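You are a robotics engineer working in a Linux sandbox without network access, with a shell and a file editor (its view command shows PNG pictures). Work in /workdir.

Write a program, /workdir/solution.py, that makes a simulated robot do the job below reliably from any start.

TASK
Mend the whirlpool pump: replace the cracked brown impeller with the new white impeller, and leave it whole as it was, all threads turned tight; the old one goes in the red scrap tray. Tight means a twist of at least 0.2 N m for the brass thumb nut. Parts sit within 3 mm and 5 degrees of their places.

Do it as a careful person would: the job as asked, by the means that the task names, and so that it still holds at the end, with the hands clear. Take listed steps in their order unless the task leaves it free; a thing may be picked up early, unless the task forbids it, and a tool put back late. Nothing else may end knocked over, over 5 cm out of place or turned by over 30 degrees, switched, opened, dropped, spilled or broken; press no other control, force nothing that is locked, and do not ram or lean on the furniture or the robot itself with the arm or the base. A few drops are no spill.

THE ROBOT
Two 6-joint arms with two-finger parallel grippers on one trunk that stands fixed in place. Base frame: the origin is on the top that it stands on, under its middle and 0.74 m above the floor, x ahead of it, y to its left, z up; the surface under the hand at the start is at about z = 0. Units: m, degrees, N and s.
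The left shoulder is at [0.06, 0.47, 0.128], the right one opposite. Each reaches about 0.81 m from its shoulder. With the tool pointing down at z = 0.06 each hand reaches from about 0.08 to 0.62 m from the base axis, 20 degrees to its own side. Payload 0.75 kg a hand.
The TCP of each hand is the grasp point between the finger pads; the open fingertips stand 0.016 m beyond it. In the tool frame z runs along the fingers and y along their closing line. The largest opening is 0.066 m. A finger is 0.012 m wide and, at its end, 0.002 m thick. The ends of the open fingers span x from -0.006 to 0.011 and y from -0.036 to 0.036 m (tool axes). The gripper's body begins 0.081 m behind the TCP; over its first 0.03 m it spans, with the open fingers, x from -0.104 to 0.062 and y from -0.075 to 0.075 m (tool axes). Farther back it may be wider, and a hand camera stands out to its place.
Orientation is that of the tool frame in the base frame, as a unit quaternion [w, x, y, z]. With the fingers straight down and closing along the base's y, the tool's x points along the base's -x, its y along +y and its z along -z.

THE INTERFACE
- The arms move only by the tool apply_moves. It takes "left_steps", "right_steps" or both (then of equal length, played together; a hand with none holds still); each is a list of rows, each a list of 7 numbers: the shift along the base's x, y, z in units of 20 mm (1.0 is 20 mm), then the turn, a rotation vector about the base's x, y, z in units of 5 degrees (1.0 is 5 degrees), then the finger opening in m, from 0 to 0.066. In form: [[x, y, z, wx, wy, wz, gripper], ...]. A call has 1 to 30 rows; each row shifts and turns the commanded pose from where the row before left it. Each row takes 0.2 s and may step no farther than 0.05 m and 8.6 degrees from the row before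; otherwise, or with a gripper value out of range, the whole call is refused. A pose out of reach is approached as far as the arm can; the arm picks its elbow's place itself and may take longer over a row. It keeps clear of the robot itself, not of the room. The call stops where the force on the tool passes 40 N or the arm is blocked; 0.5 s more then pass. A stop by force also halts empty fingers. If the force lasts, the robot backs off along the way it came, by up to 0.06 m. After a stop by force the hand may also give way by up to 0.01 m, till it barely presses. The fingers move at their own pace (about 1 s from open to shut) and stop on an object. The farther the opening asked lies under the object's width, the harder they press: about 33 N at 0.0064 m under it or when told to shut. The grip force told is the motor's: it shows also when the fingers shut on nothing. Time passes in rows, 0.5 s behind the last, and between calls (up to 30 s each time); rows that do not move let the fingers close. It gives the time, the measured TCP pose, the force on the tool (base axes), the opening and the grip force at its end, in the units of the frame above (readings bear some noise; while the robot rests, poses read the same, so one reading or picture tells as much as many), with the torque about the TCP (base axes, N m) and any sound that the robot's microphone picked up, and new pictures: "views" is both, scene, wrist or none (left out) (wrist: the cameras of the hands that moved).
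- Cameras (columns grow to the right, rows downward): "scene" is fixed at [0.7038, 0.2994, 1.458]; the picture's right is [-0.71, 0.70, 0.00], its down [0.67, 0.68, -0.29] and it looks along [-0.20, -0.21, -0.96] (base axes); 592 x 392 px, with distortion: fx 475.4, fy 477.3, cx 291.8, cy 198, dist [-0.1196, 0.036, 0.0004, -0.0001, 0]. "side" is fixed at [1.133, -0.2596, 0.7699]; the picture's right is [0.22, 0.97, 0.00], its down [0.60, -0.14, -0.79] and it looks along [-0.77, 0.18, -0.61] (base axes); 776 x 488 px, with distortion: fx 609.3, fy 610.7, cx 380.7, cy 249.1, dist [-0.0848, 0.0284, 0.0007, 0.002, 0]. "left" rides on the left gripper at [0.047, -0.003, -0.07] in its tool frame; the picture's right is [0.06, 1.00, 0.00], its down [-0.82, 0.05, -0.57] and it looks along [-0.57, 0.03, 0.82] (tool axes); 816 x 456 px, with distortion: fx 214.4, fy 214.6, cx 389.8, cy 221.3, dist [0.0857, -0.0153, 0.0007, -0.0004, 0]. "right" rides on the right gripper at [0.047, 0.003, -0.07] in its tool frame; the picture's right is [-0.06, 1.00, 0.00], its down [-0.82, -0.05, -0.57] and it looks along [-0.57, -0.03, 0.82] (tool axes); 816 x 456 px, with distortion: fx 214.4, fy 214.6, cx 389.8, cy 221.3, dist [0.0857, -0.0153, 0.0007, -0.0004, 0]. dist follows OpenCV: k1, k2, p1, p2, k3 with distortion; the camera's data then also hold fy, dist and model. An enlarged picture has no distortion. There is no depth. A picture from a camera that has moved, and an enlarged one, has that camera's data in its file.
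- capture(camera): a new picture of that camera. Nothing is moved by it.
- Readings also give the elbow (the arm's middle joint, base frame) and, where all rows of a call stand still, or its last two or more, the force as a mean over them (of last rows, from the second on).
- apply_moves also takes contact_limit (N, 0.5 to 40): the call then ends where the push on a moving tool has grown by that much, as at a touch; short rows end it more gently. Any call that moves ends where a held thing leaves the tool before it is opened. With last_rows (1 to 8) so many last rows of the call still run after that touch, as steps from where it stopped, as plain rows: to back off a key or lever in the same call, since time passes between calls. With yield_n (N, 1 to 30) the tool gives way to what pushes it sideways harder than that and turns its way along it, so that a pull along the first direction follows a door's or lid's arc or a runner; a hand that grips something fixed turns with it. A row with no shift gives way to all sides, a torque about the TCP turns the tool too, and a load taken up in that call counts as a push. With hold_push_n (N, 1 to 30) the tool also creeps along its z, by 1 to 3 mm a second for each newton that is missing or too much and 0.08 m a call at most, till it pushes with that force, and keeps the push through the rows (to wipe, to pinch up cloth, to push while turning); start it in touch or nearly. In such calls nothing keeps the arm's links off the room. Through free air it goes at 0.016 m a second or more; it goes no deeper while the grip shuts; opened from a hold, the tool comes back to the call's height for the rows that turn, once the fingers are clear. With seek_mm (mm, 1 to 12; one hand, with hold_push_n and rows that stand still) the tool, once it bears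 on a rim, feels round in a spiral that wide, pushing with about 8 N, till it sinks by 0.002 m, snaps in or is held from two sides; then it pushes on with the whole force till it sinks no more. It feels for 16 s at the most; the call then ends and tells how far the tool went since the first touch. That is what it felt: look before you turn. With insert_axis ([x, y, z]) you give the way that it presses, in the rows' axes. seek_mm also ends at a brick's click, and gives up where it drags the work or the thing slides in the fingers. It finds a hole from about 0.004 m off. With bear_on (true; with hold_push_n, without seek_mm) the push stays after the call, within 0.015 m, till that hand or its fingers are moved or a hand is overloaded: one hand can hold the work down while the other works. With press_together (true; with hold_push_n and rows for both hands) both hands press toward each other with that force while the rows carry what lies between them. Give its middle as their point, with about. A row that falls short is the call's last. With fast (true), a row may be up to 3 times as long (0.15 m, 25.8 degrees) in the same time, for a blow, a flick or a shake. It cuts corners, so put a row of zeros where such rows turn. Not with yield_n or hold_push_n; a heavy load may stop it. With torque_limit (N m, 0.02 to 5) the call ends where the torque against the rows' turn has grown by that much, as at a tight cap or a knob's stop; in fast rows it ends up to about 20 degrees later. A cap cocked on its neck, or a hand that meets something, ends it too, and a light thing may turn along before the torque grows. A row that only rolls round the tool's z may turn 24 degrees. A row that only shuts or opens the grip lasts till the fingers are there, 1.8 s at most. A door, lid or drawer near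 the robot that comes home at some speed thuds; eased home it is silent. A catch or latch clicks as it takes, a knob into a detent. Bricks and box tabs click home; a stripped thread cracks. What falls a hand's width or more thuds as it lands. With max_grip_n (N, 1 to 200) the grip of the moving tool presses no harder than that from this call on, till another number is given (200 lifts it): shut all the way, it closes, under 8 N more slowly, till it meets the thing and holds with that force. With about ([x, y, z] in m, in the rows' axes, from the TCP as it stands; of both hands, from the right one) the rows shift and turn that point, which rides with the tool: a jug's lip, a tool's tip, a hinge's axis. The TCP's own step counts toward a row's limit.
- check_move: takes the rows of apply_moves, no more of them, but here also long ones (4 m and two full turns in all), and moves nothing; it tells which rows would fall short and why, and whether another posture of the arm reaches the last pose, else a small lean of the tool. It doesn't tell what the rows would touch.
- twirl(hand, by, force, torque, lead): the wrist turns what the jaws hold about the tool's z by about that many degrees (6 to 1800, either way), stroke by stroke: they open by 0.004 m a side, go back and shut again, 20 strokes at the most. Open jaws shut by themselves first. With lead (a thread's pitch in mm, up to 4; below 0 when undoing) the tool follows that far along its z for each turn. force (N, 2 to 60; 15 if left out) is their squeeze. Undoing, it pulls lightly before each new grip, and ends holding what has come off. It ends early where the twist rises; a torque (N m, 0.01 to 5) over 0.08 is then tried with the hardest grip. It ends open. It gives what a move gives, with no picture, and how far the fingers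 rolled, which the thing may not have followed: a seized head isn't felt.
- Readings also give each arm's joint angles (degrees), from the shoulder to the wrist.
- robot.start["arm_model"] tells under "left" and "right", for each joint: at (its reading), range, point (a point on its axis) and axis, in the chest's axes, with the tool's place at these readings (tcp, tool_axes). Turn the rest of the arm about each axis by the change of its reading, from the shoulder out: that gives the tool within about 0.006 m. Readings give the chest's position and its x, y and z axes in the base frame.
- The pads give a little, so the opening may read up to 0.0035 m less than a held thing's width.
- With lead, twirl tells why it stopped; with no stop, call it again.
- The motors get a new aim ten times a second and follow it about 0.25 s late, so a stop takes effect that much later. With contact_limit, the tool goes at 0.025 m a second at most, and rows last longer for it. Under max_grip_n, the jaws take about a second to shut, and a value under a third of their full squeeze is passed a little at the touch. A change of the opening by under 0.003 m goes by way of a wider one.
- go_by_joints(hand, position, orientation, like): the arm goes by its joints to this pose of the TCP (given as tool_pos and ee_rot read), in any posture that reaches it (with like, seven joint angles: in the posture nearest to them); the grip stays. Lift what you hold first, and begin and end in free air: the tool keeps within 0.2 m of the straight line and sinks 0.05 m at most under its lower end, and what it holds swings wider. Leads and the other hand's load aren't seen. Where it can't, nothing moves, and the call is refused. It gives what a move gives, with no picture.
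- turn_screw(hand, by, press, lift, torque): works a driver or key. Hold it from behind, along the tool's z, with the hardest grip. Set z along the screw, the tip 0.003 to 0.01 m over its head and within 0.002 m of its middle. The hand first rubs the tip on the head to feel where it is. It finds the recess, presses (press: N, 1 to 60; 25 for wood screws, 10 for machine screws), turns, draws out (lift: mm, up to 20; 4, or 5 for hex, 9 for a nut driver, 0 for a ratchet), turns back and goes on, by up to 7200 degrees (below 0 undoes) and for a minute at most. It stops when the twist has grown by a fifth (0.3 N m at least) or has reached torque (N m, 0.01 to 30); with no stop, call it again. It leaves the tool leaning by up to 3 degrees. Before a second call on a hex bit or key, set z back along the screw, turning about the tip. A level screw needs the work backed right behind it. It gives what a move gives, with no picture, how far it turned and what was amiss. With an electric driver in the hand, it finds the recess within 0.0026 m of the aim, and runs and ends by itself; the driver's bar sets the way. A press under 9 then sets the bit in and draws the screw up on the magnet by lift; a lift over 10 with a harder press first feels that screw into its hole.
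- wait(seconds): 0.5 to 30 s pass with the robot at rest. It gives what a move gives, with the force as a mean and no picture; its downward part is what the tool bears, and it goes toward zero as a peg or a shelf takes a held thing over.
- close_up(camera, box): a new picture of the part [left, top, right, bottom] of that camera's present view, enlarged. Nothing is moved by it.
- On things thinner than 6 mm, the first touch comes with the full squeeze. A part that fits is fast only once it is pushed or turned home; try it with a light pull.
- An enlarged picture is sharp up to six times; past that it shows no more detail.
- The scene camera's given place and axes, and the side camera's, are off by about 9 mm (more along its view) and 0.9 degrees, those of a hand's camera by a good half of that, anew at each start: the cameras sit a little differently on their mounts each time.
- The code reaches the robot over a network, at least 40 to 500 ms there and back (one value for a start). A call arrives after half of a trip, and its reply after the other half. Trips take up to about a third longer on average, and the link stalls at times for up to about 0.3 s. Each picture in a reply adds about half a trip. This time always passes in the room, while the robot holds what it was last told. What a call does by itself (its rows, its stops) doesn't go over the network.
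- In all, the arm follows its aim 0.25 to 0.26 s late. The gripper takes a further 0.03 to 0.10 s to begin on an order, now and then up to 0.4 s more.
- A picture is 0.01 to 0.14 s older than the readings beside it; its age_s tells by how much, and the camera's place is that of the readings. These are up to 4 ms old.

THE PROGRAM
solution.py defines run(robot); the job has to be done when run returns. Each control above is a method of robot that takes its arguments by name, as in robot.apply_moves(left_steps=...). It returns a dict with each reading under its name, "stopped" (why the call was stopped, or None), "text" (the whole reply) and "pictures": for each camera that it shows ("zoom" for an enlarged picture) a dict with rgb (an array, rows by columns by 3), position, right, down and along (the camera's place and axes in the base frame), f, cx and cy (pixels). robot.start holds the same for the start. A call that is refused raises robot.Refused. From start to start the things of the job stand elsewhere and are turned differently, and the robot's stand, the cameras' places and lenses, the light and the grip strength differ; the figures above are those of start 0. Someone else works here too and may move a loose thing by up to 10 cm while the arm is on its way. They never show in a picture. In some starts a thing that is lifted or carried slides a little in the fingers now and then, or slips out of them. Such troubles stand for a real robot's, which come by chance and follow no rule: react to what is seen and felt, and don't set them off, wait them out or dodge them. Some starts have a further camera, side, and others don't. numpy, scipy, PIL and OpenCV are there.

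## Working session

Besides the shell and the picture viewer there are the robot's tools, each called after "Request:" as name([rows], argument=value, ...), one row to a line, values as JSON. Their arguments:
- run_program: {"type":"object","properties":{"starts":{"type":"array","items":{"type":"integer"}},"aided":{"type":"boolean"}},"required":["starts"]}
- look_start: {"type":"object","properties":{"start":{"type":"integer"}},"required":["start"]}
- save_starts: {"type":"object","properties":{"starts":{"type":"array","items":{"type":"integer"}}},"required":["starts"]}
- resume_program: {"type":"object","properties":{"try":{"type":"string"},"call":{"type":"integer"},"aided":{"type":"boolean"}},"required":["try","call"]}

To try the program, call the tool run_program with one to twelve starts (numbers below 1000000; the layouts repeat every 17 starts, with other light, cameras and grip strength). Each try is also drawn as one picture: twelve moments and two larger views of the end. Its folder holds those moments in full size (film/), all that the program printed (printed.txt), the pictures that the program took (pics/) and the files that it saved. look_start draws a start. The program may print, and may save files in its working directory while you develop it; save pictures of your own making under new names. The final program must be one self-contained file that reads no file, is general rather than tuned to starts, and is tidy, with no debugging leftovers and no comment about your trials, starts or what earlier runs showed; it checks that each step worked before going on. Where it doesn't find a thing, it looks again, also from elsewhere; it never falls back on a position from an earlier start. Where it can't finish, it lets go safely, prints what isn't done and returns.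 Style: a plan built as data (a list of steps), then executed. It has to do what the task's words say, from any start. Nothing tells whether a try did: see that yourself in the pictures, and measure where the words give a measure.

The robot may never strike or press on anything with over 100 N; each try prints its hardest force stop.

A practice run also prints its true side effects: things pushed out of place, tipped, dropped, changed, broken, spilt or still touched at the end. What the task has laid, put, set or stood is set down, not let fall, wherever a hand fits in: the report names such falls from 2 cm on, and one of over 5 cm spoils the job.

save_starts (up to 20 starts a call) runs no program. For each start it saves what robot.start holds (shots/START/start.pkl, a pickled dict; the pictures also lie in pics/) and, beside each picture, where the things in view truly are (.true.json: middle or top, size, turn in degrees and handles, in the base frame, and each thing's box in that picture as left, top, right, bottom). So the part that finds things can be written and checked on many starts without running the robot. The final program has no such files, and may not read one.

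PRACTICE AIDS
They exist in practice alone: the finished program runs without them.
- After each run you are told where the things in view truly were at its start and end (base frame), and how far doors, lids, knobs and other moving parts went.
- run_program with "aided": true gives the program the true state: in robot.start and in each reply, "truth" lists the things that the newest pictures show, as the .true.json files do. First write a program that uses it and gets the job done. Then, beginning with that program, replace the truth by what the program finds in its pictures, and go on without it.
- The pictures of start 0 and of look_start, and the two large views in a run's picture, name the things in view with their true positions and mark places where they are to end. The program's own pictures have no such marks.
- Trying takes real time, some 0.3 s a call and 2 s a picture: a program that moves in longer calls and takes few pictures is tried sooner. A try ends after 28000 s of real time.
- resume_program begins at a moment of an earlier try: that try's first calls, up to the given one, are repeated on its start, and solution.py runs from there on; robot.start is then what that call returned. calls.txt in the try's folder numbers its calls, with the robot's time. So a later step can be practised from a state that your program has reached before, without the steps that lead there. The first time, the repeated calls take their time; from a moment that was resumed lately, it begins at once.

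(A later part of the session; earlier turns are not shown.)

```bash
cd /workdir; cat src/e_room.py; cat src/c_shapes.py
```

```text
# ---------------------------------------------------------------- room for the arms

HAND_BALLS = np.array([(0, -55, -96, 22), (0, -20, -96, 22), (0, 20, -96, 22), (0, 55, -96, 22), (-76, 0, -108, 32),
                       (-90, 0, -95, 18), (-40, 0, -104, 25), (40, 0, -90, 22), (0, 0, -135, 38),
                       (0, 0, -170, 35)]) * MM
FINGER_BALLS = np.array([(2, 1, 12, 4), (1, 5, -8, 9), (0, 8, -35, 16), (0, 10, -62, 20)]) * MM
LINK_RADII = np.array([28, 28, 28, 28, 22, 16, 16, 19, 28, 28, 28, 28, 28, 28, 28]) * MM
SPINS = np.arange(-165.0, 166, 15)
LEANS, TILTED_LEANS = np.array([0.0, 10, 20, 30, 40, 45, 50]), np.arange(-50.0, 56, 5)
LEAFLET_TOP = 0.265
MAST_FOOT, MAST_AXIS, MAST_RADIUS = 0.08 * UP, unit(np.array([-0.3, 0, 1])), 0.035
WOBBLE, DETOUR = 12, 12


def outside(first, second):
    """The distance from a corner, given the distances from its two faces."""
    return np.hypot(excess(first), excess(second)) + np.minimum(np.maximum(first, second), 0)


class Room:
    """What stands on the table, and the choice of grips, places and routes that keep clear of it."""

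    def __init__(self, arms, parts):
        self.arms, self.parts = arms, parts
        self.pump = self.leaflet = self.tray = self.table = self.free = self.edges = None
        self.floor = LEAFLET_TOP

    def place_pump(self, at):
        self.pump = at
        for part in self.parts:
            if part.on_pump is not None:
                part.at = at @ part.on_pump

    def place_part(self, part, at):
        """Notes where a part was seen. One on the pump tells where that is, and a nut how high it is screwed."""
        if part.on_pump is None:
            part.at = at
            return
        shift = carry(at, UP * part.pinch) - part.middle
        if part.shape is NUT:
            height = np.clip(part.on_pump[2, 3] + shift[2], NUT_TIGHT, NUT_LOOSE + MM)
            shift[2] -= height - part.on_pump[2, 3]
            part.on_pump = shifted(part.seat, UP * (height - NUT_TIGHT))
        self.place_pump(shifted(self.pump, shift))

    def map_table(self, view, camera):
        """Notes for points all over the table how much bare wood lies round each."""
        points = grid(np.array([0.15, 0, 0]), 0.75, 0.01)
        wood, _ = view.read_off(view.tints["wood"], carry(inverse(camera), points))
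        wood = cv2.morphologyEx(wood.astype(np.uint8), cv2.MORPH_CLOSE, np.ones((2, 2), np.uint8))
        self.table = points[::3, ::3].reshape(-1, 3)
        self.free = 0.01 * cv2.distanceTransform(wood, cv2.DIST_L2, 5)[::3, ::3].ravel()
        if np.sum(self.free > 0.025) < 20:
            raise Trouble("the scene camera shows no table")
        self.edges = ConvexHull(self.table[self.free > 0.025, :2]).equations

    def on_table(self, spots):
        return np.max(spots[..., :2] @ self.edges[:, :2].T + self.edges[:, 2], -1) < 0.02

    def within_reach(self, spots):
        """Whether spots are on the table, and a hand can look down on them."""
        reach = np.min([lengths((spots - arm.shoulder)[..., :2]) for arm in self.arms], 0)
        return self.on_table(spots) & (reach > 0.17) & (reach < 0.72)

    def drums(self, *skipped):
        """The obstacles as upright drums: x, y, radius and top. The feet of the robot's mast and arms come first."""
        drums = [(0, 0, 0.05, 0.12), *[(*arm.shoulder[:2], 0.11, 0.12) for arm in self.arms]]
        if self.pump is not None:
            x, y, deck = self.pump[:3, 3]
            drums += [(x, y, 0.093, deck - 3 * MM)]
            drums += [(x, y, 0.022, 0.015) for x, y, _ in carry(self.pump, rectangle(0.07, 0.07, 0, 4))]
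            drums += [(*(self.pump @ stud)[:2, 3], 3 * MM, deck + STUD_TIP) for stud in STUDS]
        if self.tray is not None:
            drums += [(x, y, 0.008, 0.03) for x, y, _ in carry(self.tray, rectangle(0.074, 0.064, 0, 6))]
        for part in self.parts:
            if part.at is not None and not part.lost and part not in skipped:
                drums += part.drums()
        return np.array(drums)

    def clearance(self, arm, tools, opening, part=None, laden=False):
        """How far the arm keeps from all but the part, at each of these poses; if laden, with its load."""
        finger = FINGER_BALLS + [0, opening / 2, 0, 0]
        balls = [HAND_BALLS, finger, finger * [1, -1, 1, 1]]
        if laden:
            rim = carry(arm.grasp, circle(arm.load.radius - 0.01, 0.01, 8))
            balls.append(np.column_stack([rim, np.full(8, 0.01)]))
        balls = np.vstack(balls)
        hand = tools[..., None, :3, 3] + balls[:, :3] @ np.swapaxes(tools[..., :3, :3], -1, -2)
        elbow, wrist, _ = arm.skeleton(tools)
        links = [wrist + (elbow - wrist) * k for k in np.linspace(0, 1, 11)]
        links += [elbow + (arm.shoulder - elbow) * k for k in (0.1, 0.2, 0.3, 0.4)]
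        centres = np.concatenate([hand, np.stack(links, -2)], -2)
        drums = self.drums(part, arm.load)
        gaps = outside(lengths(centres[..., None, :2] - drums[:, :2]) - drums[:, 2], centres[..., 2:] - drums[:, 3])
        gaps = np.minimum(gaps.min(-1), lengths(np.cross(centres - MAST_FOOT, MAST_AXIS)) - MAST_RADIUS)
        if self.leaflet is not None:
            x, y, z = np.moveaxis(carry(inverse(self.leaflet), centres), -1, 0)
            front, back = -0.89 * (y + 0.0965) + 0.455 * z, 0.977 * (y - 0.0965) + 0.212 * z
            across = np.where(z > LEAFLET_TOP, np.hypot(y - 0.039, z - LEAFLET_TOP), np.maximum(front, back))
            gaps = np.minimum(gaps, outside(np.abs(x) - 0.21, across) - 0.008)
        gaps = gaps - np.concatenate([balls[:, 3], LINK_RADII])
        return np.minimum(gaps.min(-1), (hand[..., 2] - balls[:, 3] + 0.005 * (balls[:, 2] > 0)).min(-1) - self.floor)

    def costs(self, arm, tools, opening, rise=0.0, part=None, extra=0.0):
        """What it costs to work at these poses and rise from them; infinite where that can't be done."""
        ends = np.stack([tools, shifted(tools, UP * rise)])
        costs = extra + arm.strain(ends).max(0) + tilt_of(-tools) / 10
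        order = np.argsort(costs)
        judged, costs[order[300:]] = order[:300], np.inf
        gaps = self.clearance(arm, ends[:, judged], opening, part).min(0)
        costs[judged] += np.where(gaps > 0, np.interp(gaps, (0, 0.007, 0.025), (22, 1.8, 0)), np.inf)
        return costs

    def spots(self, part, tilts=(0,)):
        """The poses with these tilts at which a part can be laid on the free table, and what speaks against each.

        To stand up a part that is laid tilted, a hand needs more room round it and the middle of its reach.
        """
        drums = self.drums(part)
        taken = (lengths(self.table[:, None, :2] - drums[:, :2]) - drums[:, 2]).min(1)
        spare = np.minimum(self.free, taken) - part.radius
        extra = 5 * lengths((self.table - self.pump[:3, 3])[:, :2]) + 40 * excess(0.08 - spare)
        if any(tilts):
            reach = np.min([lengths((self.table - arm.shoulder)[:, :2]) for arm in self.arms], 0)
            extra += 10 + tilts[0] / 6 + 60 * excess(0.15 - spare) + 40 * excess(np.abs(reach - 0.37) - 0.06)
        chosen = np.flatnonzero(spare > 0.025)
        chosen = chosen[np.argsort(extra[chosen])[:400 // len(tilts)]]
        turned = [upright((0, 0, 0), yaw) @ part.resting(tilt) for yaw in range(0, 360, 30) for tilt in tilts]
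        goals = shifted(np.tile(turned, (len(chosen), 1, 1, 1)), self.table[chosen, None])
        return goals.reshape(-1, 4, 4), np.repeat(extra[chosen], len(turned))

    def ways_aside(self, part):
        """The sets of goals at which a part may be laid aside.

        A nut that can't be stood up at once is laid on its side, left to tip over onto that, or put on its head.
        """
        ways = ((0,), (84, -84), (115, -115), (180,))[part.endwise:4 if part.shape is NUT else 1]
        return [self.spots(part, tilts) for tilts in ways]

    def seats(self, part):
        """The poses in which a part sits in its place on the pump, and what speaks against each."""
        goals = [self.pump @ part.seat @ upright((0, 0, 0), yaw) for yaw in range(0, 360, part.period or 15)]
        return np.array(goals), np.zeros(len(goals))

    def in_tray(self):
        """The poses in which an impeller lies about in the middle of the red tray, and what speaks against each."""
        spots = grid(UP * 4 * MM, 0.012, 0.012).reshape(-1, 3)
        goals = [self.tray @ upright(spot, yaw) for spot in spots for yaw in range(0, 360, 20)]
        return np.array(goals), np.repeat(150 * lengths(spots[:, :2]), 18)

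    def best_goal(self, arm, part, grasp, goals):
        """The cost and the pose of the goal that an arm serves best with a part in this grasp.

        On the pump, the hand camera has to see enough of it: it must not look back, and better not outward.
        """
        poses, extra = goals
        if not len(poses):
            return np.inf, None
        tools = poses @ inverse(grasp)
        if poses[0, 2, 3] > DECK / 2:
            _, yaws, leans = grip_of(tools)
            outward = np.sum(heading(yaws) * (poses - self.pump)[:, :3, 3], 1) / norm(STUDS[0][:3, 3])
            extra = np.where(leans < -12, np.inf, extra + 3 * excess(outward) ** 2)
        costs = self.costs(arm, tools, part.opening, part.rise, part, extra)
        return costs.min(), poses[costs.argmin()]

    def best_grip(self, part, goals, at_work):
        """The cost, the arm and its tool's facing with which a part is best taken up to reach one of the goals.

        Where that can't be done well at once, it is taken up to be laid aside. A facing is the tool's pose for a grip
        at the origin.
        """
        options, axis, tilted = [], part.at[:3, 2], tilt_of(part.at) > 15
        middle = part.middle + UP * excess(0.012 - part.middle[2])
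        for arm in self.arms:
            yaws = np.append(bearing(middle - arm.shoulder) + SPINS, bearing(axis) + np.arange(0, 360 * tilted, 90))
            facings = grip_pose(np.zeros(3), yaws[:, None], TILTED_LEANS if tilted else LEANS).reshape(-1, 4, 4)
            askew = np.abs(facings[:, :3, 1] @ axis) * tilted
            askew = np.sqrt(excess(1 - askew ** 2)) if part.endwise else askew
            extra = np.where(askew < 0.72, 15 * askew + 120 * askew ** 2, np.inf) + 0.7 * (arm is not at_work)
            for failed in part.tried:
                extra += 30 * excess(1 - lengths((facings - failed).reshape(-1, 16)))
            costs = self.costs(arm, shifted(facings, middle), part.opening, part.rise, part, extra)
            options += [(cost, arm, facing) for cost, facing in zip(costs, facings) if np.isfinite(cost)]
        best = np.inf, None, None
        for detour, way in [(0, goals), *[(DETOUR, way) for way in self.ways_aside(part)]]:
            for cost, arm, facing in sorted(options, key=lambda option: option[0]):
                if cost + detour + way[1].min(initial=np.inf) < best[0]:
                    cost += detour + self.best_goal(arm, part, part.grasp(shifted(facing, part.middle)), way)[0]
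                    best = min(best, (cost, arm, facing), key=lambda option: option[0])
        return best

    def stance(self, nut):
        """The arm, its tool's facing and the range of rolls from that with which a nut is turned in the least time.

        Where the hand has to lean to reach the nut, it wobbles as it rolls, and that limits the range.
        """
        options, point, rolls = [], carry(self.pump @ nut.seat, UP * (nut.pinch + 3 * MM)), np.arange(-160.0, 161, 5)
        for arm, lean in product(self.arms, np.arange(0, 31, 2.5)):
            facing = grip_pose(np.zeros(3), bearing(point - arm.shoulder), lean)
            tools = shifted(rolled(facing, rolls), point)
            wobble = np.abs(angle_between(tools[:, :3, 1], UP) - 90)
            costs = self.costs(arm, tools, STROKE_GAP, 0.03, nut, np.where(wobble < WOBBLE, lean / 2, np.inf))
            for count in range(7, len(rolls) + 1):
                means = np.lib.stride_tricks.sliding_window_view(costs, count).mean(1)
                first = means.argmin()
                seconds = 2400 * 4.0 / (5 * count - 5) + 7 * means[first]
                options.append((seconds, arm, facing, rolls[first], rolls[first + count - 1]))
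        cost, *stance = min(options, key=lambda option: option[0])
        if not np.isfinite(cost):
            raise Trouble(f"no arm has room to turn {nut.name}")
        return stance

    def vantage(self, arms, point, places, at_work=None):
        """The best arm and pose among those that bring a point to one of these places in the tool's frame."""
        options = []
        for arm in arms:
            tools = grip_pose(np.zeros(3), (bearing(point - arm.shoulder) + SPINS)[:, None], LEANS).reshape(-1, 4, 4)
            tools[:, :3, 3] = point
            tools = np.concatenate([tools @ pose(-np.array(place)) for place in places])
            costs = self.costs(arm, tools, OPEN)
            options.append((costs.min() + 4 * (arm is not at_work), arm, tools[costs.argmin()]))
        cost, arm, tool = min(options, key=lambda option: option[0])
        if not np.isfinite(cost):
            raise NoRoom("no arm has room to look there")
        return arm, tool

    def route(self, arm, goal):
        """Poses that lead from the arm's aim to a goal: up, round the shoulder, and down again."""
        def polar(tool):
            point, yaw, lean = grip_of(tool)
            span = point - arm.shoulder
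            return np.array([norm(span[:2]), bearing(span), point[2], wrap(yaw - bearing(span)), lean])

        def poses(states):
            radius, waist, height, spin, lean = np.moveaxis(states, -1, 0)
            points = arm.shoulder * [1, 1, 0] + radius[..., None] * heading(waist) + height[..., None] * UP
            return arm.in_reach(grip_pose(points, waist + spin, lean))

        def via(end, radius, height, spin, lean):
            return [min(end[0], radius), end[1], max(end[2], height), end[3] * spin, max(end[4], lean)]

        start, end = polar(arm.as_true(arm.aim)), polar(goal)
        corners = np.array([[start, via(start, *choice), via(end, *choice), end] for choice in product(
            (1.0, 0.42, 0.34, 0.26), np.arange(0.15, 0.44, 0.035), (1, 0), (-90, 15, 35))])
        legs = np.diff(corners, axis=1)
        rows = np.max([np.hypot(np.hypot(legs[..., 0], legs[..., 2]), np.radians(legs[..., 1]) * corners[:, 1:, 0]) / 0.028,
                       np.hypot(np.abs(legs[..., 1] + legs[..., 3]), legs[..., 4]) / 8], 0)
        tools = poses(corners[:, :3, None] + legs[:, :, None] * np.linspace(0, 1, 13)[:, None])
        gaps = self.clearance(arm, shifted(tools, -0.012 * UP), arm.opening, laden=arm.load is not None)
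        ends = min(gaps[0, 0, 0], gaps[0, -1, -1], 0.0)
        blocked = (gaps < ends - 0.004) | (np.isinf(arm.strain(tools)) & np.isfinite(arm.strain(tools[0, 0, 0])))
        costs = np.sum((rows + 1) * (1 + 8 * np.mean(excess(1 - gaps / 0.04) ** 2, 2) + 1000 * blocked.mean(2)), 1)
        best = costs.argmin()
        if blocked[best].sum() > 2:
            raise NoRoom(f"the {arm.side} arm finds no free way")
        route = []
        for corner, leg, count in zip(corners[best], legs[best], np.ceil(rows[best]).astype(int)):
            if count:
                route += list(poses(corner + leg * np.minimum(np.arange(1, count + 2) / count, 1)[:, None]))
        return route[:-1] + [goal]


# ---------------------------------------------------------------- the things of the job (lengths in mm)

NUTS = ("the first nut", "the second nut", "the third nut")
OLD, NEW, LID = "the brown impeller", "the white impeller", "the cover"

DECK = 135 * MM
NUT_TIGHT, NUT_LOOSE, STUD_TIP, SHAFT_TIP = 6 * MM, 12 * MM, 21 * MM, 26 * MM
STUDS = [upright(78 * MM * heading(angle), angle) for angle in (90, -20, 200)]

FLANGE = [Lathe([(93.5, -8.8, "o+"), (93.5, 0, "o+")], facets=24)]
COVER = [
    Lathe([(60, 0, "e-"), (60, 6, "o-"), (52.9, 6, "x"), (52.9, 24.7, "o"), (49.4, 29, "o"), (24.9, 29, "x"),
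           (24.9, 64, "o"), (20, 64, "e+")], facets=32),
    Lathe([(13.5, 54, "x"), (13.5, 91.7, "o"), (9, 91.7, "e+")], pose([0, 0, 15.7 * MM], turn([90, 0, 0]))),
    *[Lathe([(13, 0, "o"), (13, 6, "o")], stud, arc=115) for stud in STUDS],
]
RIM = [
    *FLANGE,
    Lathe([(55.3, 0.5, "e-"), (51.45, 0.5, "e+")]),
]
STUD = [Lathe([(3, 0, "e-"), (3, 19.9, "o-"), (1.9, 21, "o-")])]
NUT = [Lathe([(7.35, 0, "e"), (7.35, 24.5, "x"), (13.05, 24.5, "o"), (13.05, 38, "o"), (3.1, 38, "e+")])]
VANE = [Ridge((*start, 12.9), (*end, 12.9), 6, sign) for start, end, sign in (
    ((14.2, -0.2), (24.6, 10.1), -1), ((24.9, 10.6), (29.9, 24.6), -1),
    ((12.4, 1.6), (22.8, 11.9), 1), ((22.5, 11.4), (27.5, 25.4), 1))]
IMPELLER = [
    Lathe([(40, 0.8, "o"), (40, 2.6, "o"), (12, 2.6, "x"), (12, 30.1, "o"), (10.1, 32, "e")], facets=32),
    *[edge for angle in range(0, 360, 60) for edge in moved(VANE, upright((0, 0, 0), angle))],
]

NUT_BULK = np.array([(0, 0, 13, 38)]) * MM
IMPELLER_BULK = np.array([(0, 0, 40, 11), (0, 0, 12, 32)]) * MM
COVER_BULK = np.array([*[(*stud[:2, 3] / MM, 13, 5) for stud in STUDS], (0, -62, 14, 29), (0, -79, 14, 29),
                       (0, 0, 60, 5), (0, 0, 53, 27), (0, 0, 25, 64)]) * MM

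BOARD = pose([0, -29 * MM, 132 * MM], turn([63, 0, 0]))
PUMP_COLOURS = [(circle(68, 0), "dark", True), (circle(86, 0), "dark", True), (circle(112, 0), "dark", False),
                (circle(36, 29), "pale", True)]
IMPELLER_COLOURS = [(np.vstack([circle(34, 5), circle(18, 15, 8)]), "pale", True), (circle(52, 0), "pale", False)]
NUT_COLOURS = [(circle(5, 13, 8), "brass", True), (circle(36, 13), "brass", False)]
TRAY_COLOURS = [(rectangle(71, 61, 28), "red", True), (rectangle(92, 82, 22), "red", False),
                (np.vstack([rectangle(42, 34, 4, 4), circle(20, 4, 8)]), "plain red", True)]
LEAFLET_COLOURS = [(carry(BOARD, rectangle(x * MM, y * MM, 0, 8)) / MM, "paper", inside)
                   for x, y, inside in ((198, 136, True), (150, 90, True), (225, 164, False), (250, 190, False))]


def finger_edges(opening):
    """The edges of both fingertips as the hand camera sees them, in the tool's frame."""
    edges, y = [], opening / 2 / MM + 0.2
    for side in (-1, 1):
        near, far, back = (7.5, side * y, 16), (-2.3, side * y, 16), (7.5, side * (y + 1.5), 16)
        for start, end, count in ((far, near, 16), ((-12.4, side * (y + 2.6), -14), far, 24),
                                  (near, back, 2), (back, (13.7, side * (y + 14), -14), 24)):
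            edges.append(Ridge(start, end, count, -side))
    return edges


def finger_outline(opening, side):
    corners = np.array([[-2.3, 0, 16], [7.5, 0, 16], [7.5, 2, 16], [17, 18, -25], [30, 40, -50], [0, 60, -60],
                        [-19, 3, -50]]) * MM + [0, opening / 2, 0]
    corners *= [1, side, 1]
    return polygon(corners, 7)


@dataclass(eq=False)
class Part:
    """A loose part of the pump, with its frame at the middle of its underside. Lengths are in metres."""

    name: str
    shape: list
    bulk: np.ndarray            # upright drums that hold it: x, y, radius and top
    pinch: float                # the height at which it is gripped
    period: int                 # the turn after which it looks the same, 0 for a round thing
    seat: np.ndarray            # its place in the pump's frame
    on_pump: np.ndarray = None  # where it is in that frame, as long as it is on the pump
    at: np.ndarray = None
    lost: bool = False
    endwise: bool = False       # whether it lies on its side and is to be gripped by its ends
    thread: float = 0.0         # the degrees that a nut is still to be undone
    tried: tuple = ()           # the facings of the tool with which it could not be taken where it is

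    @property
    def radius(self):
        return np.max(lengths(self.bulk[:, :2]) + self.bulk[:, 2])

    @property
    def height(self):
        return self.bulk[-1, 3]

    @property
    def width(self):
        return self.height if self.endwise else 2 * self.bulk[-1, 2]

    @property
    def opening(self):
        return min(self.width + (0.012 if self.endwise else 0.02), 0.066)

    @property
    def rise(self):
        """How far the hand goes up to be well clear of it."""
        return self.height - self.pinch + 0.04

    @property
    def middle(self):
        """The point at which it is gripped. A thing that isn't upright is taken higher, for the fingertips' sake."""
        if self.endwise:
            return carry(self.at, UP * self.height / 2) + UP * 6 * MM
        return carry(self.at, UP * self.pinch) + UP * MM * np.interp(tilt_of(self.at), (45, 75, 180), (0, 1.5, 5))

    def drums(self):
        """Upright drums that hold it as it stands or lies: x, y, radius and top."""
        if tilt_of(self.at) > 45:
            x, y, z = carry(self.at, UP * self.height / 2)
            return [(x, y, np.hypot(self.radius, self.height / 2), z + self.radius)]
        tops = carry(self.at, self.bulk[:, [0, 1, 3]])
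        return list(np.column_stack([tops[:, :2], self.bulk[:, 2], tops[:, 2]]))

    def resting(self, tilt):
        """Its pose when it is tilted about its y axis and touches a level surface, with its centre over the origin."""
        radii, heights = (self.shape[0].points - [0, self.height / 2]).T
        lift = np.max(radii * abs(np.sin(np.radians(tilt))) - heights * np.cos(np.radians(tilt)))
        return pose(UP * lift, turn([0, tilt, 0])) @ pose(-UP * self.height / 2)

    def rests(self):
        """The poses in which it may come to rest over the origin of a level surface, or lean on something there."""
        tilts = [(0, 1), (22, 8)] + [(55, 12), (80, 18), (180, 1)] * (self.shape is NUT)
        return [upright((0, 0, 0), yaw) @ self.resting(tilt) @ upright((0, 0, 0), spin - yaw)
                for tilt, count in tilts for yaw in np.arange(count) * 360 / count
                for spin in range(0, self.period or 1, 30 if tilt else 12)]

    def grasp(self, tool):
        """Its pose in the frame of a tool that grips it. The pads turn a round part square to themselves."""
        grasp = inverse(tool) @ self.at
        if self.period:
            return grasp
        axis, pivot = grasp[:3, 2], carry(inverse(tool), self.middle)
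        grasp = pose(pivot, turn_onto(axis, unit(axis * ((0, 1, 0) if self.endwise else (1, 0, 1))))) @ pose(-pivot) @ grasp
        return grasp @ upright((0, 0, 0), bearing(-grasp[2]) if self.endwise else bearing(grasp[1]) - 90)

    def slack(self, shift, tilt):
        return [shift, shift, shift, tilt, tilt, tilt if self.period else 0.01]


def pump_parts():
    """The parts by name, as they are at the start."""
    nuts = [Part(name, NUT, NUT_BULK, 0.030, 0, shifted(stud, UP * NUT_TIGHT), thread=2400)
            for name, stud in zip(NUTS, STUDS)]
    old, new = (Part(name, IMPELLER, IMPELLER_BULK, 0.027, 60, pose(UP * 4 * MM)) for name in (OLD, NEW))
    cover = Part(LID, COVER, COVER_BULK, 0.044, 360, pose())
    for part in (*nuts, old, cover):
        part.on_pump = part.seat
    return {part.name: part for part in (*nuts, old, new, cover)}
```

```bash
cd /workdir; cat src/f_eyes.py; cat exp/dev.py exp/x6.py; ls runs | tail -20
```

```text
# ---------------------------------------------------------------- finding and measuring

MIDDLE = np.array([0.25, 0, 0])
OVERHEAD = (0.005, 0, 0.17)
ASLANT = [(0.02, -0.13, 0.18), (0.02, 0.13, 0.18)]


class Bench:
    """The robot at its table: it brings the arms where they are needed and keeps track of where things are."""

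    def __init__(self, robot):
        self.robot, self.parts = robot, pump_parts()
        self.arms = [Arm(robot, side) for side in ("left", "right")]
        self.room = Room(self.arms, list(self.parts.values()))
        self.arm, self.pump_measured, self.scene = None, False, None

    @property
    def laden(self):
        """The arm that holds a part, if any does."""
        return next((arm for arm in self.arms if arm.load), None)

    def go(self, arm, goal):
        """Brings an arm to a pose through free air, after the other one has made way."""
        if arm is not self.arm:
            self.park()
            self.arm = arm
        arm.follow(self.room.route(arm, goal))
        if norm((arm.read - arm.aim)[:3, 3]) > 0.035:
            arm.aim = arm.read
            raise Trouble(f"the {arm.side} arm fell short of its goal")

    def park(self):
        if self.arm:
            self.go(self.arm, self.arm.parking)
            self.arm = None

    def withdraw(self):
        for arm in sorted(self.arms, key=lambda arm: arm is not self.arm):
            if norm((arm.aim - arm.parking)[:3, 3]) > 0.02:
                self.go(arm, arm.parking)
        self.arm = None

    def prepare(self, arm):
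        """Calibrates an arm's camera over bare wood before that arm first handles something."""
        points = self.room.table[np.argsort(-self.room.free)]
        points = points[np.abs(lengths(points - arm.shoulder) - 0.44) < 0.14]
        for point in points[:30:10]:
            if not arm.calibrated:
                arm.opening = 0.045
                self.go(*self.room.vantage([arm], point, [(-0.04, 0, 0.117)]))
                arm.calibrate()
        if not arm.calibrated:
            raise Trouble(f"the {arm.side} camera doesn't show its fingertips clearly")

    def survey(self):
        """Finds everything in the scene camera's picture, which the pump sets right once a hand has measured it."""
        self.withdraw()
        room, new = self.room, self.parts[NEW]
        view = View(self.robot.capture(camera="scene")["pictures"]["scene"])
        camera = view.pose
        if self.pump_measured:
            score, pump = search_pattern(view, camera, self.pump_colours(), room.pump[:3, 3], 0.06, 0.015)
            camera, room.floor = shifted(camera, (room.pump - pump)[:3, 3] * (score > 0.7)), 0.0
        room.map_table(view, camera)

        def seek(pattern, pitch, yaws=(0,), height=0.0):
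            return search_pattern(view, camera, pattern, MIDDLE + UP * height, 0.6, pitch, yaws, room.on_table)

        if not self.pump_measured:
            room.place_pump(seek(self.pump_colours(), 0.015, height=DECK)[1])
        _, room.tray = seek(TRAY_COLOURS, 0.02, np.arange(0, 180, 20))
        _, leaflet = seek(LEAFLET_COLOURS, 0.025, np.arange(0, 360, 12))
        faces_away = (inverse(leaflet) @ room.pump)[1, 3] > 0.03
        room.leaflet = leaflet @ upright((0, 0, 0), 180 * faces_away)
        if all(part.on_pump is not None for part in self.parts.values() if part is not new):
            score, new.at = seek(IMPELLER_COLOURS, 0.01)
            new.lost, self.scene = score < 0.88, (view, camera)

    def pump_colours(self):
        return PUMP_COLOURS if self.parts[LID].on_pump is not None else PUMP_COLOURS[:-1]

    def pump_shape(self):
        """The pump with what is on it just now."""
        closed = self.parts[LID].on_pump is not None
        shape = list(FLANGE if closed else RIM)
        for part in self.parts.values():
            if part.on_pump is not None and not (closed and part.shape is IMPELLER):
                shape += moved(part.shape, part.on_pump)
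        return shape + [body for stud in STUDS for body in moved(STUD, stud)]

    def overlook(self, spot):
        """Looks from high above for the pump round a spot and measures its turn; tells whether it is there."""
        room, point, shape = self.room, spot + UP * DECK, self.pump_shape()
        arm, tool = room.vantage(self.arms, point, [(0, 0, 0.2)], self.arm)
        self.go(arm, tool)
        views = arm.look()
        _, at = search_pattern(views[0], arm.camera, self.pump_colours(), point, 0.15, 0.015)
        guesses = [shifted(at, (at - arm.camera)[:3, 3] * k) for k in (-0.06, -0.03, 0, 0.03, 0.06)]
        central = [body for body in shape if norm(body.middle[:2]) < MM]
        at, _ = arm.find(views, central, guesses, 0.02, (12, 12, 12, 4, 4, 4))
        views = arm.look(at[:3, 3], 0.11)[::-1]
        guesses = [at @ upright((0, 0, 0), yaw) for yaw in range(0, 360, 5)]
        at, _ = arm.find(views, [body for body in shape if body not in central], guesses, 0.004, (3, 3, 3, 2, 2, 4))
        at, share = arm.fit(views, shape, at, (6, 6, 6, 3, 3, 3))
        self.pump_measured = share > 0.5
        if self.pump_measured:
            room.place_pump(arm.level(at))
        return self.pump_measured

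    def see_load(self, arm, views):
        """Measures how the held part sits in the fingers, where it may have slid or swung, and masks it."""
        part = arm.load
        at, share = arm.fit(views, part.shape, arm.tool @ arm.grasp, part.slack(3, 3))
        if share < 0.62:
            guesses = [arm.tool @ pose([0, 0, PADS + slide * MM], turn([0, swing, skew])) @ pose(-PADS * UP) @ arm.grasp
                       for swing in range(-30, 31, 10) for slide in (-4, 0, 4, 8) for skew in (-15, 0, 15)]
            pictures = [view.yellowness() for view in views if part.shape is NUT] + views
            at, share = max((at, share), arm.find(pictures, part.shape, guesses, 0.008, part.slack(3, 5), 6),
                            key=lambda found: found[1])
        if share > 0.4:
            arm.grasp = inverse(arm.tool) @ at
        arm.mask(views, part.shape, arm.tool @ arm.grasp)

    def see_pump(self, arm, part=None, span=0.0):
        """Measures the pump anew from close by. Gives the pose in its frame of a part that is held or on it."""
        room = self.room
        views = arm.look(part.at[:3, 3] + UP * 0.01 if part and part.shape is NUT and not span else None)
        if arm.load:
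            self.see_load(arm, views)
        if arm.load and arm.load.name == LID:
            return self.glimpse_pump(arm, views)
        if span:
            guesses = [room.pump @ upright(UP * z * MM, yaw) for z in (-12, -4, 4, 12) for yaw in (-5, 0, 5)]
            at, share = arm.find(views, self.pump_shape(), guesses, span, (8, 8, 8, 3, 3, 3))
        else:
            at, share = arm.fit(views, self.pump_shape(), room.pump, (4, 4, 2, 1.5, 1.5, 1.5))
        if share < 0.5:
            if span:
                self.pump_measured = False
                raise Trouble("the pump is not where it was")
            return self.see_pump(arm, part, 0.03)
        seen = arm.load and inverse(at) @ arm.tool @ arm.grasp
        if part and part is not arm.load:
            guesses = [shifted(at @ part.on_pump, UP * z * MM) for z in range(-6, 7, 2)]
            seen, share = arm.find(views, part.shape, guesses, 0.002, part.slack(3, 2))
            seen = inverse(at) @ seen
        room.place_pump(arm.level(at))
        if arm.load:
            arm.load.at = arm.tool @ arm.grasp
        if share < 0.5:
            part.on_pump, part.lost = None, True
            raise Trouble(f"{part.name} is not in its place on the pump")
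        if part and part.on_pump is not None and part.shape is NUT:
            room.place_part(part, shifted(part.at, UP * (seen - part.on_pump)[2, 3]))
        return seen

    def glimpse_pump(self, arm, views):
        """Like see_pump with the cover in the hand, which hides all but some of the flange, at best."""
        at, share = arm.fit(views, FLANGE, self.room.pump, (2.5, 2.5, 2, 0.2, 0.2, 0.2))
        if share > 0.35:
            self.room.place_pump(at)
        arm.load.at = arm.tool @ arm.grasp
        return inverse(self.room.pump) @ arm.load.at

    def views_of(self, arm, part, point=None, radius=0.0):
        """The hand camera's pictures with the other parts masked; for a fallen nut, their yellowness as well."""
        views = arm.look(point, radius)
        for other in self.parts.values():
            if other is not part and other.at is not None and not other.lost:
                if other.shape is NUT or other.on_pump is None:
                    arm.mask(views, other.shape, other.at)
        fallen = part.shape is NUT and point is not None and (part.lost or tilt_of(part.at) > 15)
        return [view.yellowness() for view in views if fallen] + views

    def see_part(self, arm, part, span=0.0):
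        """Measures a part anew where it should be."""
        views = self.views_of(arm, part, part.middle if part.shape is NUT else None, 0.03 + span)
        if span:
            yaws = range(-30, 30, 10) if part.period == 60 else (-6, 0, 6) if part.period else (0,)
            heights, slack = ((-12, -4, 4, 12), (8, 6)) if span > 0.015 else ((-5, 0, 5), (6, 3))
            guesses = [shifted(part.at, UP * z * MM) @ upright((0, 0, 0), yaw) for z in heights for yaw in yaws]
            at, share = arm.find(views, part.shape, guesses, span, part.slack(*slack), 6)
        else:
            at, share = arm.fit(views, part.shape, part.at, part.slack(3, 2))
        if share > 0.57:
            self.room.place_part(part, at)
        elif not span:
            self.see_part(arm, part, 0.02)
        elif part.on_pump is not None:
            self.see_pump(arm, part, 0.03)
        else:
            part.lost = True
            raise Trouble(f"{part.name} is not where it should be")

    def see_tray(self, spot):
        """Looks for the red tray round a spot, past the brown impeller; tells whether it is there."""
        old, room = self.parts[OLD], self.room
        arm, tool = room.vantage(self.arms, spot, ASLANT if self.laden else [OVERHEAD], self.arm)
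        self.go(arm, tool)
        views = arm.look()
        if arm.load:
            self.see_load(arm, views)
        else:
            arm.mask(views, old.shape, old.at)
        score, at = search_pattern(views[0], arm.camera, TRAY_COLOURS, spot, 0.12, 0.015, np.arange(0, 180, 15))
        if score > 0.8:
            room.tray = at
        return score > 0.8

    # ---- looking for what is lost

    def round_about(self, spot, pitch):
        """Spots all over the table that are within reach, the nearest to one first."""
        spots = grid(spot * [1, 1, 0], 1.0, pitch)
        return sorted(spots[self.room.within_reach(spots)], key=lambda other: norm(other - spot))

    @staticmethod
    def sweep(name, look, spots):
        """Looks for a thing at one spot after the other, as far as an arm has room to, till it is found."""
        for spot in spots:
            with suppress(NoRoom):
                if look(spot):
                    return
        raise Missing(f"{name} is nowhere to be seen")

    def find_pump(self):
        """Measures the pump where the scene camera shows it; failing that, looks all round."""
        self.survey()
        self.sweep("the pump", self.overlook, self.round_about(self.room.pump[:3, 3], 0.15))
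        self.survey()

    def find_tray(self):
        """Measures the red tray where it was; failing that, where the scene camera now shows it, and all round."""
        if not self.see_tray(self.room.tray[:3, 3]):
            self.survey()
            self.sweep("the red tray", self.see_tray, self.round_about(self.room.tray[:3, 3], 0.18))

    def changes(self):
        """The places on the table at which the scene camera shows something new that no known part explains."""
        self.withdraw()
        before, camera = self.scene
        now = View(self.robot.capture(camera="scene")["pictures"]["scene"])
        now.hidden = cv2.dilate(before.tints["dark"].astype(np.uint8), np.ones((9, 9), np.uint8))
        for part in self.parts.values():
            if part.at is not None and not part.lost:
                now.hide(carry(inverse(camera) @ part.at, circle(part.radius + 0.01, part.height / 2)))
        points = carry(camera, now.rays(now.changed_spots(before)))
        eye = camera[:3, 3]
        return eye + (points - eye) * (eye[2] / (eye[2] - points[:, 2:]))

    def hiding_places(self, last):
        """Where to look for a thing: where it last was, where the scene has changed, and then all round."""
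        yield last
        yield from sorted(self.changes()[:5], key=lambda spot: norm(spot - last))
        yield from self.round_about(last, 0.13)

    def inspect(self, part, spot):
        """Looks from above for a part in any pose round a spot, on the pump or the table; tells whether it is there."""
        room = self.room
        levels = (room.pump[2, 3], 0.0) if norm((spot - room.pump[:3, 3])[:2]) < 0.11 else (0.0,)
        arm, tool = room.vantage(self.arms, spot + UP * levels[0], [OVERHEAD], self.arm)
        self.prepare(arm)
        arm.opening = OPEN
        self.go(arm, tool)
        for level in levels:
            at = self.pick_out(arm, part, spot + UP * level)
            if at is not None:
                part.at, part.lost = at, False
                seen = inverse(room.pump @ part.seat) @ at
                if part.shape is NUT and norm(seen[:2, 3]) < 0.007 and abs(seen[2, 3]) < 0.014 and tilt_of(seen) < 8:
                    part.on_pump = shifted(part.seat, UP * (NUT_LOOSE - NUT_TIGHT))
                    room.place_pump(room.pump)
                return True
        return False

    def pick_out(self, arm, part, spot):
        """The pose in which the hand camera shows a part round a spot of the table or the pump's deck, or None."""
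        views, span, heights = self.views_of(arm, part), 0.075, (-6, 8, 24) if spot[2] else (0,)
        if part.shape is NUT:
            score, at = search_pattern(views[0], arm.camera, NUT_COLOURS, spot, 0.13, 0.006)
            if score < 0.75:
                return None
            spot, span = at[:3, 3], 0.02
            views = self.views_of(arm, part, spot + UP * 0.013, 0.04)
        guesses = [shifted(rest, spot + UP * z * MM) for rest in part.rests() for z in heights]
        at, share = arm.find(views, part.shape, guesses, span, part.slack(10, 12), 16)
        inside = carry(inverse(arm.camera) @ at, circle(0.6 * part.radius, part.height / 3))
        pale, seen = views[-1].read_off(views[-1].tints["pale"], inside)
        right_colour = (pale.sum() > 0.3 * seen.sum()) == (part.name in (NEW, LID))
        borne = not spot[2] or norm((carry(at, UP * part.height / 2) - self.room.pump[:3, 3])[:2]) < 0.1
        return at if share > 0.57 and seen.mean() > 0.6 and right_colour and borne else None

    def locate(self, part):
        """Finds a part that is not where it should be."""
        part.lost, part.on_pump, part.endwise = True, None, False
        spots = self.hiding_places(carry(part.at, UP * part.height / 2) * [1, 1, 0])
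        self.sweep(part.name, partial(self.inspect, part), filter(self.room.within_reach, spots))


# ---- development logging (not part of the final program)
import pickle,time
np.set_printoptions(precision=4,suppress=True,linewidth=200)
T0=time.time();REC=[];LOG=[];NOW={'p':0,'t':0,'n':0,'depth':0}
def mm(v): return ' '.join(f'{x*1000:.1f}' for x in v)
def ps(at): return f"[{mm(at[:3,3])}] y{yaw_of(at):.1f} ax({np.degrees(np.arcsin(at[0,2])):.1f},{np.degrees(np.arcsin(at[1,2])):.1f})"+(' DOWN' if at[2,2]<0 else '')
def say(*a): LOG.append(f"{NOW['n']:4d} {NOW['t']:6.1f} "+' '*NOW['depth']+' '.join(map(str,a)))
class Proxy:
    def __init__(s,robot): s.r=robot;s.start=robot.start;s.Refused=robot.Refused
    def __getattr__(s,k):
        f=getattr(s.r,k)
        def g(**kw):
            if NOW['t']>2900 or time.time()-T0>3300: raise SystemError('too long')
            NOW['n']+=1;r=f(**kw);NOW['t']=r.get('time_s',NOW['t'])
            for p in (r.get('pictures') or {}).values(): p['call']=NOW['p'];NOW['p']+=1
            if k=='capture' and r.get('truth'):
                T=[f"{t['name'].split()[-1][:4]} {mm(t['centre']).replace('.0','')} y{t['yaw']:.0f} t{t['tilt']:.0f}" for t in r['truth'] if 'yaw' in t and 'tilt' in t]
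                new=[t for t in T if t not in NOW.setdefault('T',[])];NOW['T']=(NOW['T']+new)[-14:]
                if new: say('TRUTH',' | '.join(new))
            return r
        return g
_vi=View.__init__
def vi(s,p): _vi(s,p);s.call=p.get('call')
View.__init__=vi
_note=Arm.note
def note(a,r):
    _note(a,r);a.fresh=True
Arm.note=note
_send=Arm.send
def send(a,moves,*k):
    try: return _send(a,moves,*k)
    finally:
        r=a.reply;_,y,l=grip_of(a.tool);h=[x for x in r['text'].split('\n') if 'heard' in x]
        say(f">{a.side[0]} {len(moves)} p[{mm(a.read[:3,3])}] y{y:.0f} l{l:.0f} lag[{mm((a.read-a.aim)[:3,3])}] {turn_vector(a.read@inverse(a.aim)).round(1)} w{a.width*1000:.1f} g{r[a.side+'_grasp_force']:.0f} F{r[a.side+'_force']} T{a.torque:.2f}",(r['stopped'] or '')[:90],*h)
Arm.send=send
def plain(shape): return [('L',b.profile,b.place,b.facets,b.arc) if isinstance(b,Lathe) else ('R',b.ends,b.count,b.sign) for b in shape]
def tag(shape): return 'nut' if shape is NUT else 'imp' if shape is IMPELLER else 'cov' if shape is COVER else f'pump{len(shape)}'
_fit=Arm.fit
def fit(a,views,shape,guess,slack):
    at,share=_fit(a,views,shape,guess,slack)
    REC.append(dict(n=NOW['n'],tag=tag(shape),views=[(v.call,cv2.imencode('.png',v.hidden)[1]) for v in views],shape=plain(shape),camera=a.camera,guess=guess,slack=slack,at=at,share=share,tool=a.tool,width=a.width))
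    say(f"#{len(REC)-1} {tag(shape)} {share:.2f} {ps(at)}");return at,share
Arm.fit=fit
_sp=search_pattern
def search_pattern(view,camera,pattern,*a):
    r=_sp(view,camera,pattern,*a);say('pattern',pattern[0][1],len(pattern),f'{r[0]:.2f}',ps(r[1]));return r
def show(x):
    if isinstance(x,Part): return x.name[4:]
    if isinstance(x,Arm): return x.side
    if isinstance(x,np.ndarray): return ps(x) if x.shape==(4,4) else ''
    if isinstance(x,(float,np.floating)): return f'{x:.4g}'
    if isinstance(x,(list,tuple)): return '('+' '.join(show(y) for y in x[:5])+')'
    return str(x) if isinstance(x,(int,str,bool,np.bool_)) else ''
def spy(cls,name,enter=True,result=False):
    f=getattr(cls,name)
    def g(s,*a,**k):
        if enter: say(name.upper(),*[show(x) for x in a if not isinstance(x,(list,tuple))]);NOW['depth']+=1
        try: r=f(s,*a,**k)
        except Trouble as e:
            if not hasattr(e,'said'): e.said=1;say('!!TROUBLE',e);print(f"   (call {NOW['n']}, t {NOW['t']})")
            raise
        finally: NOW['depth']-=enter
        if result and r is not None: say('=',name,show(r))
        return r
    setattr(cls,name,g)
for n in 'survey find_pump overlook lay_aside scrap fit_impeller fit_cover screw_on withdraw pick preview inspect see_tray set_aside put_down slip_on align check_seat set_round unscrew tighten recover give_up locate let_go'.split():
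    if hasattr(Job,n): spy(Job,n)
for n in ('see_pump','recentre'): spy(Job,n,False,True)
for n in ('stance','best_grip'): spy(Room,n,False,True)
_bg=Room.best_grip
def bg(s,part,*a):
    r=_bg(s,part,*a)
    if r[1] and tilt_of(part.at)>15: say('  tilt',round(tilt_of(part.at)),'endwise',part.endwise,'yaw/lean',np.round(grip_of(r[2])[1:]),'gap',round(1000*s.clearance(r[1],shifted(r[2],part.middle),part.opening,part)))
    return r
Room.best_grip=bg
spy(Strokes,'draw_tight',True,True);spy(Strokes,'loosen');spy(Strokes,'run_home',True,True);spy(Job,'changes',True,False);spy(Arm,'calibrate',False,True)
_lv=Arm.level
def lv(a,at):
    r=_lv(a,at);say('twist',turn_vector(a.twist).round(1));return r
Arm.level=lv
_run=run
def run(robot):
    t=time.time()
    try: _run(Proxy(robot))
    except SystemError as e: print(e)
    finally:
        open('log.txt','w').write('\n'.join(LOG)+'\n');pickle.dump(REC,open('rec.pkl','wb'));print('sim',NOW['t'],'real',round(time.time()-t),'cpu',round(time.process_time()))

# ---- experiment: the strokes on the second nut, a few rows at a time
_send2=Arm.send;ST={'on':False}
def send2(a,moves):
    if not ST['on']: return _send2(a,moves)
    for k in range(0,len(moves),3):
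        _send2(a,moves[k:k+3]);a.robot.capture(camera=a.side)
Arm.send=send2
_lo=Strokes.loosen;ST['n']=0
def lo(s):
    ST['on']=ST['second'];_lo(s)
Strokes.loosen=lo
_un=Job.unscrew
def un(j,nut): ST['second']=nut.name==NUTS[1];_un(j,nut)
Job.unscrew=un
_re=Job.recentre
def re_(j,*a):
    r=_re(j,*a)
    if ST['on']: raise SystemError('end')
    return r
Job.recentre=re_
PLAN=PLAN[:3]
023_start12
023_start2
023_start7
026_start101
026_start106
026_start111
026_start114
026_start115
026_start119
026_start132
026_start4
027_start141
027_start143
027_start157
028_start0
029_start158
029_start159
029_start163
029_start171
030_start159
```

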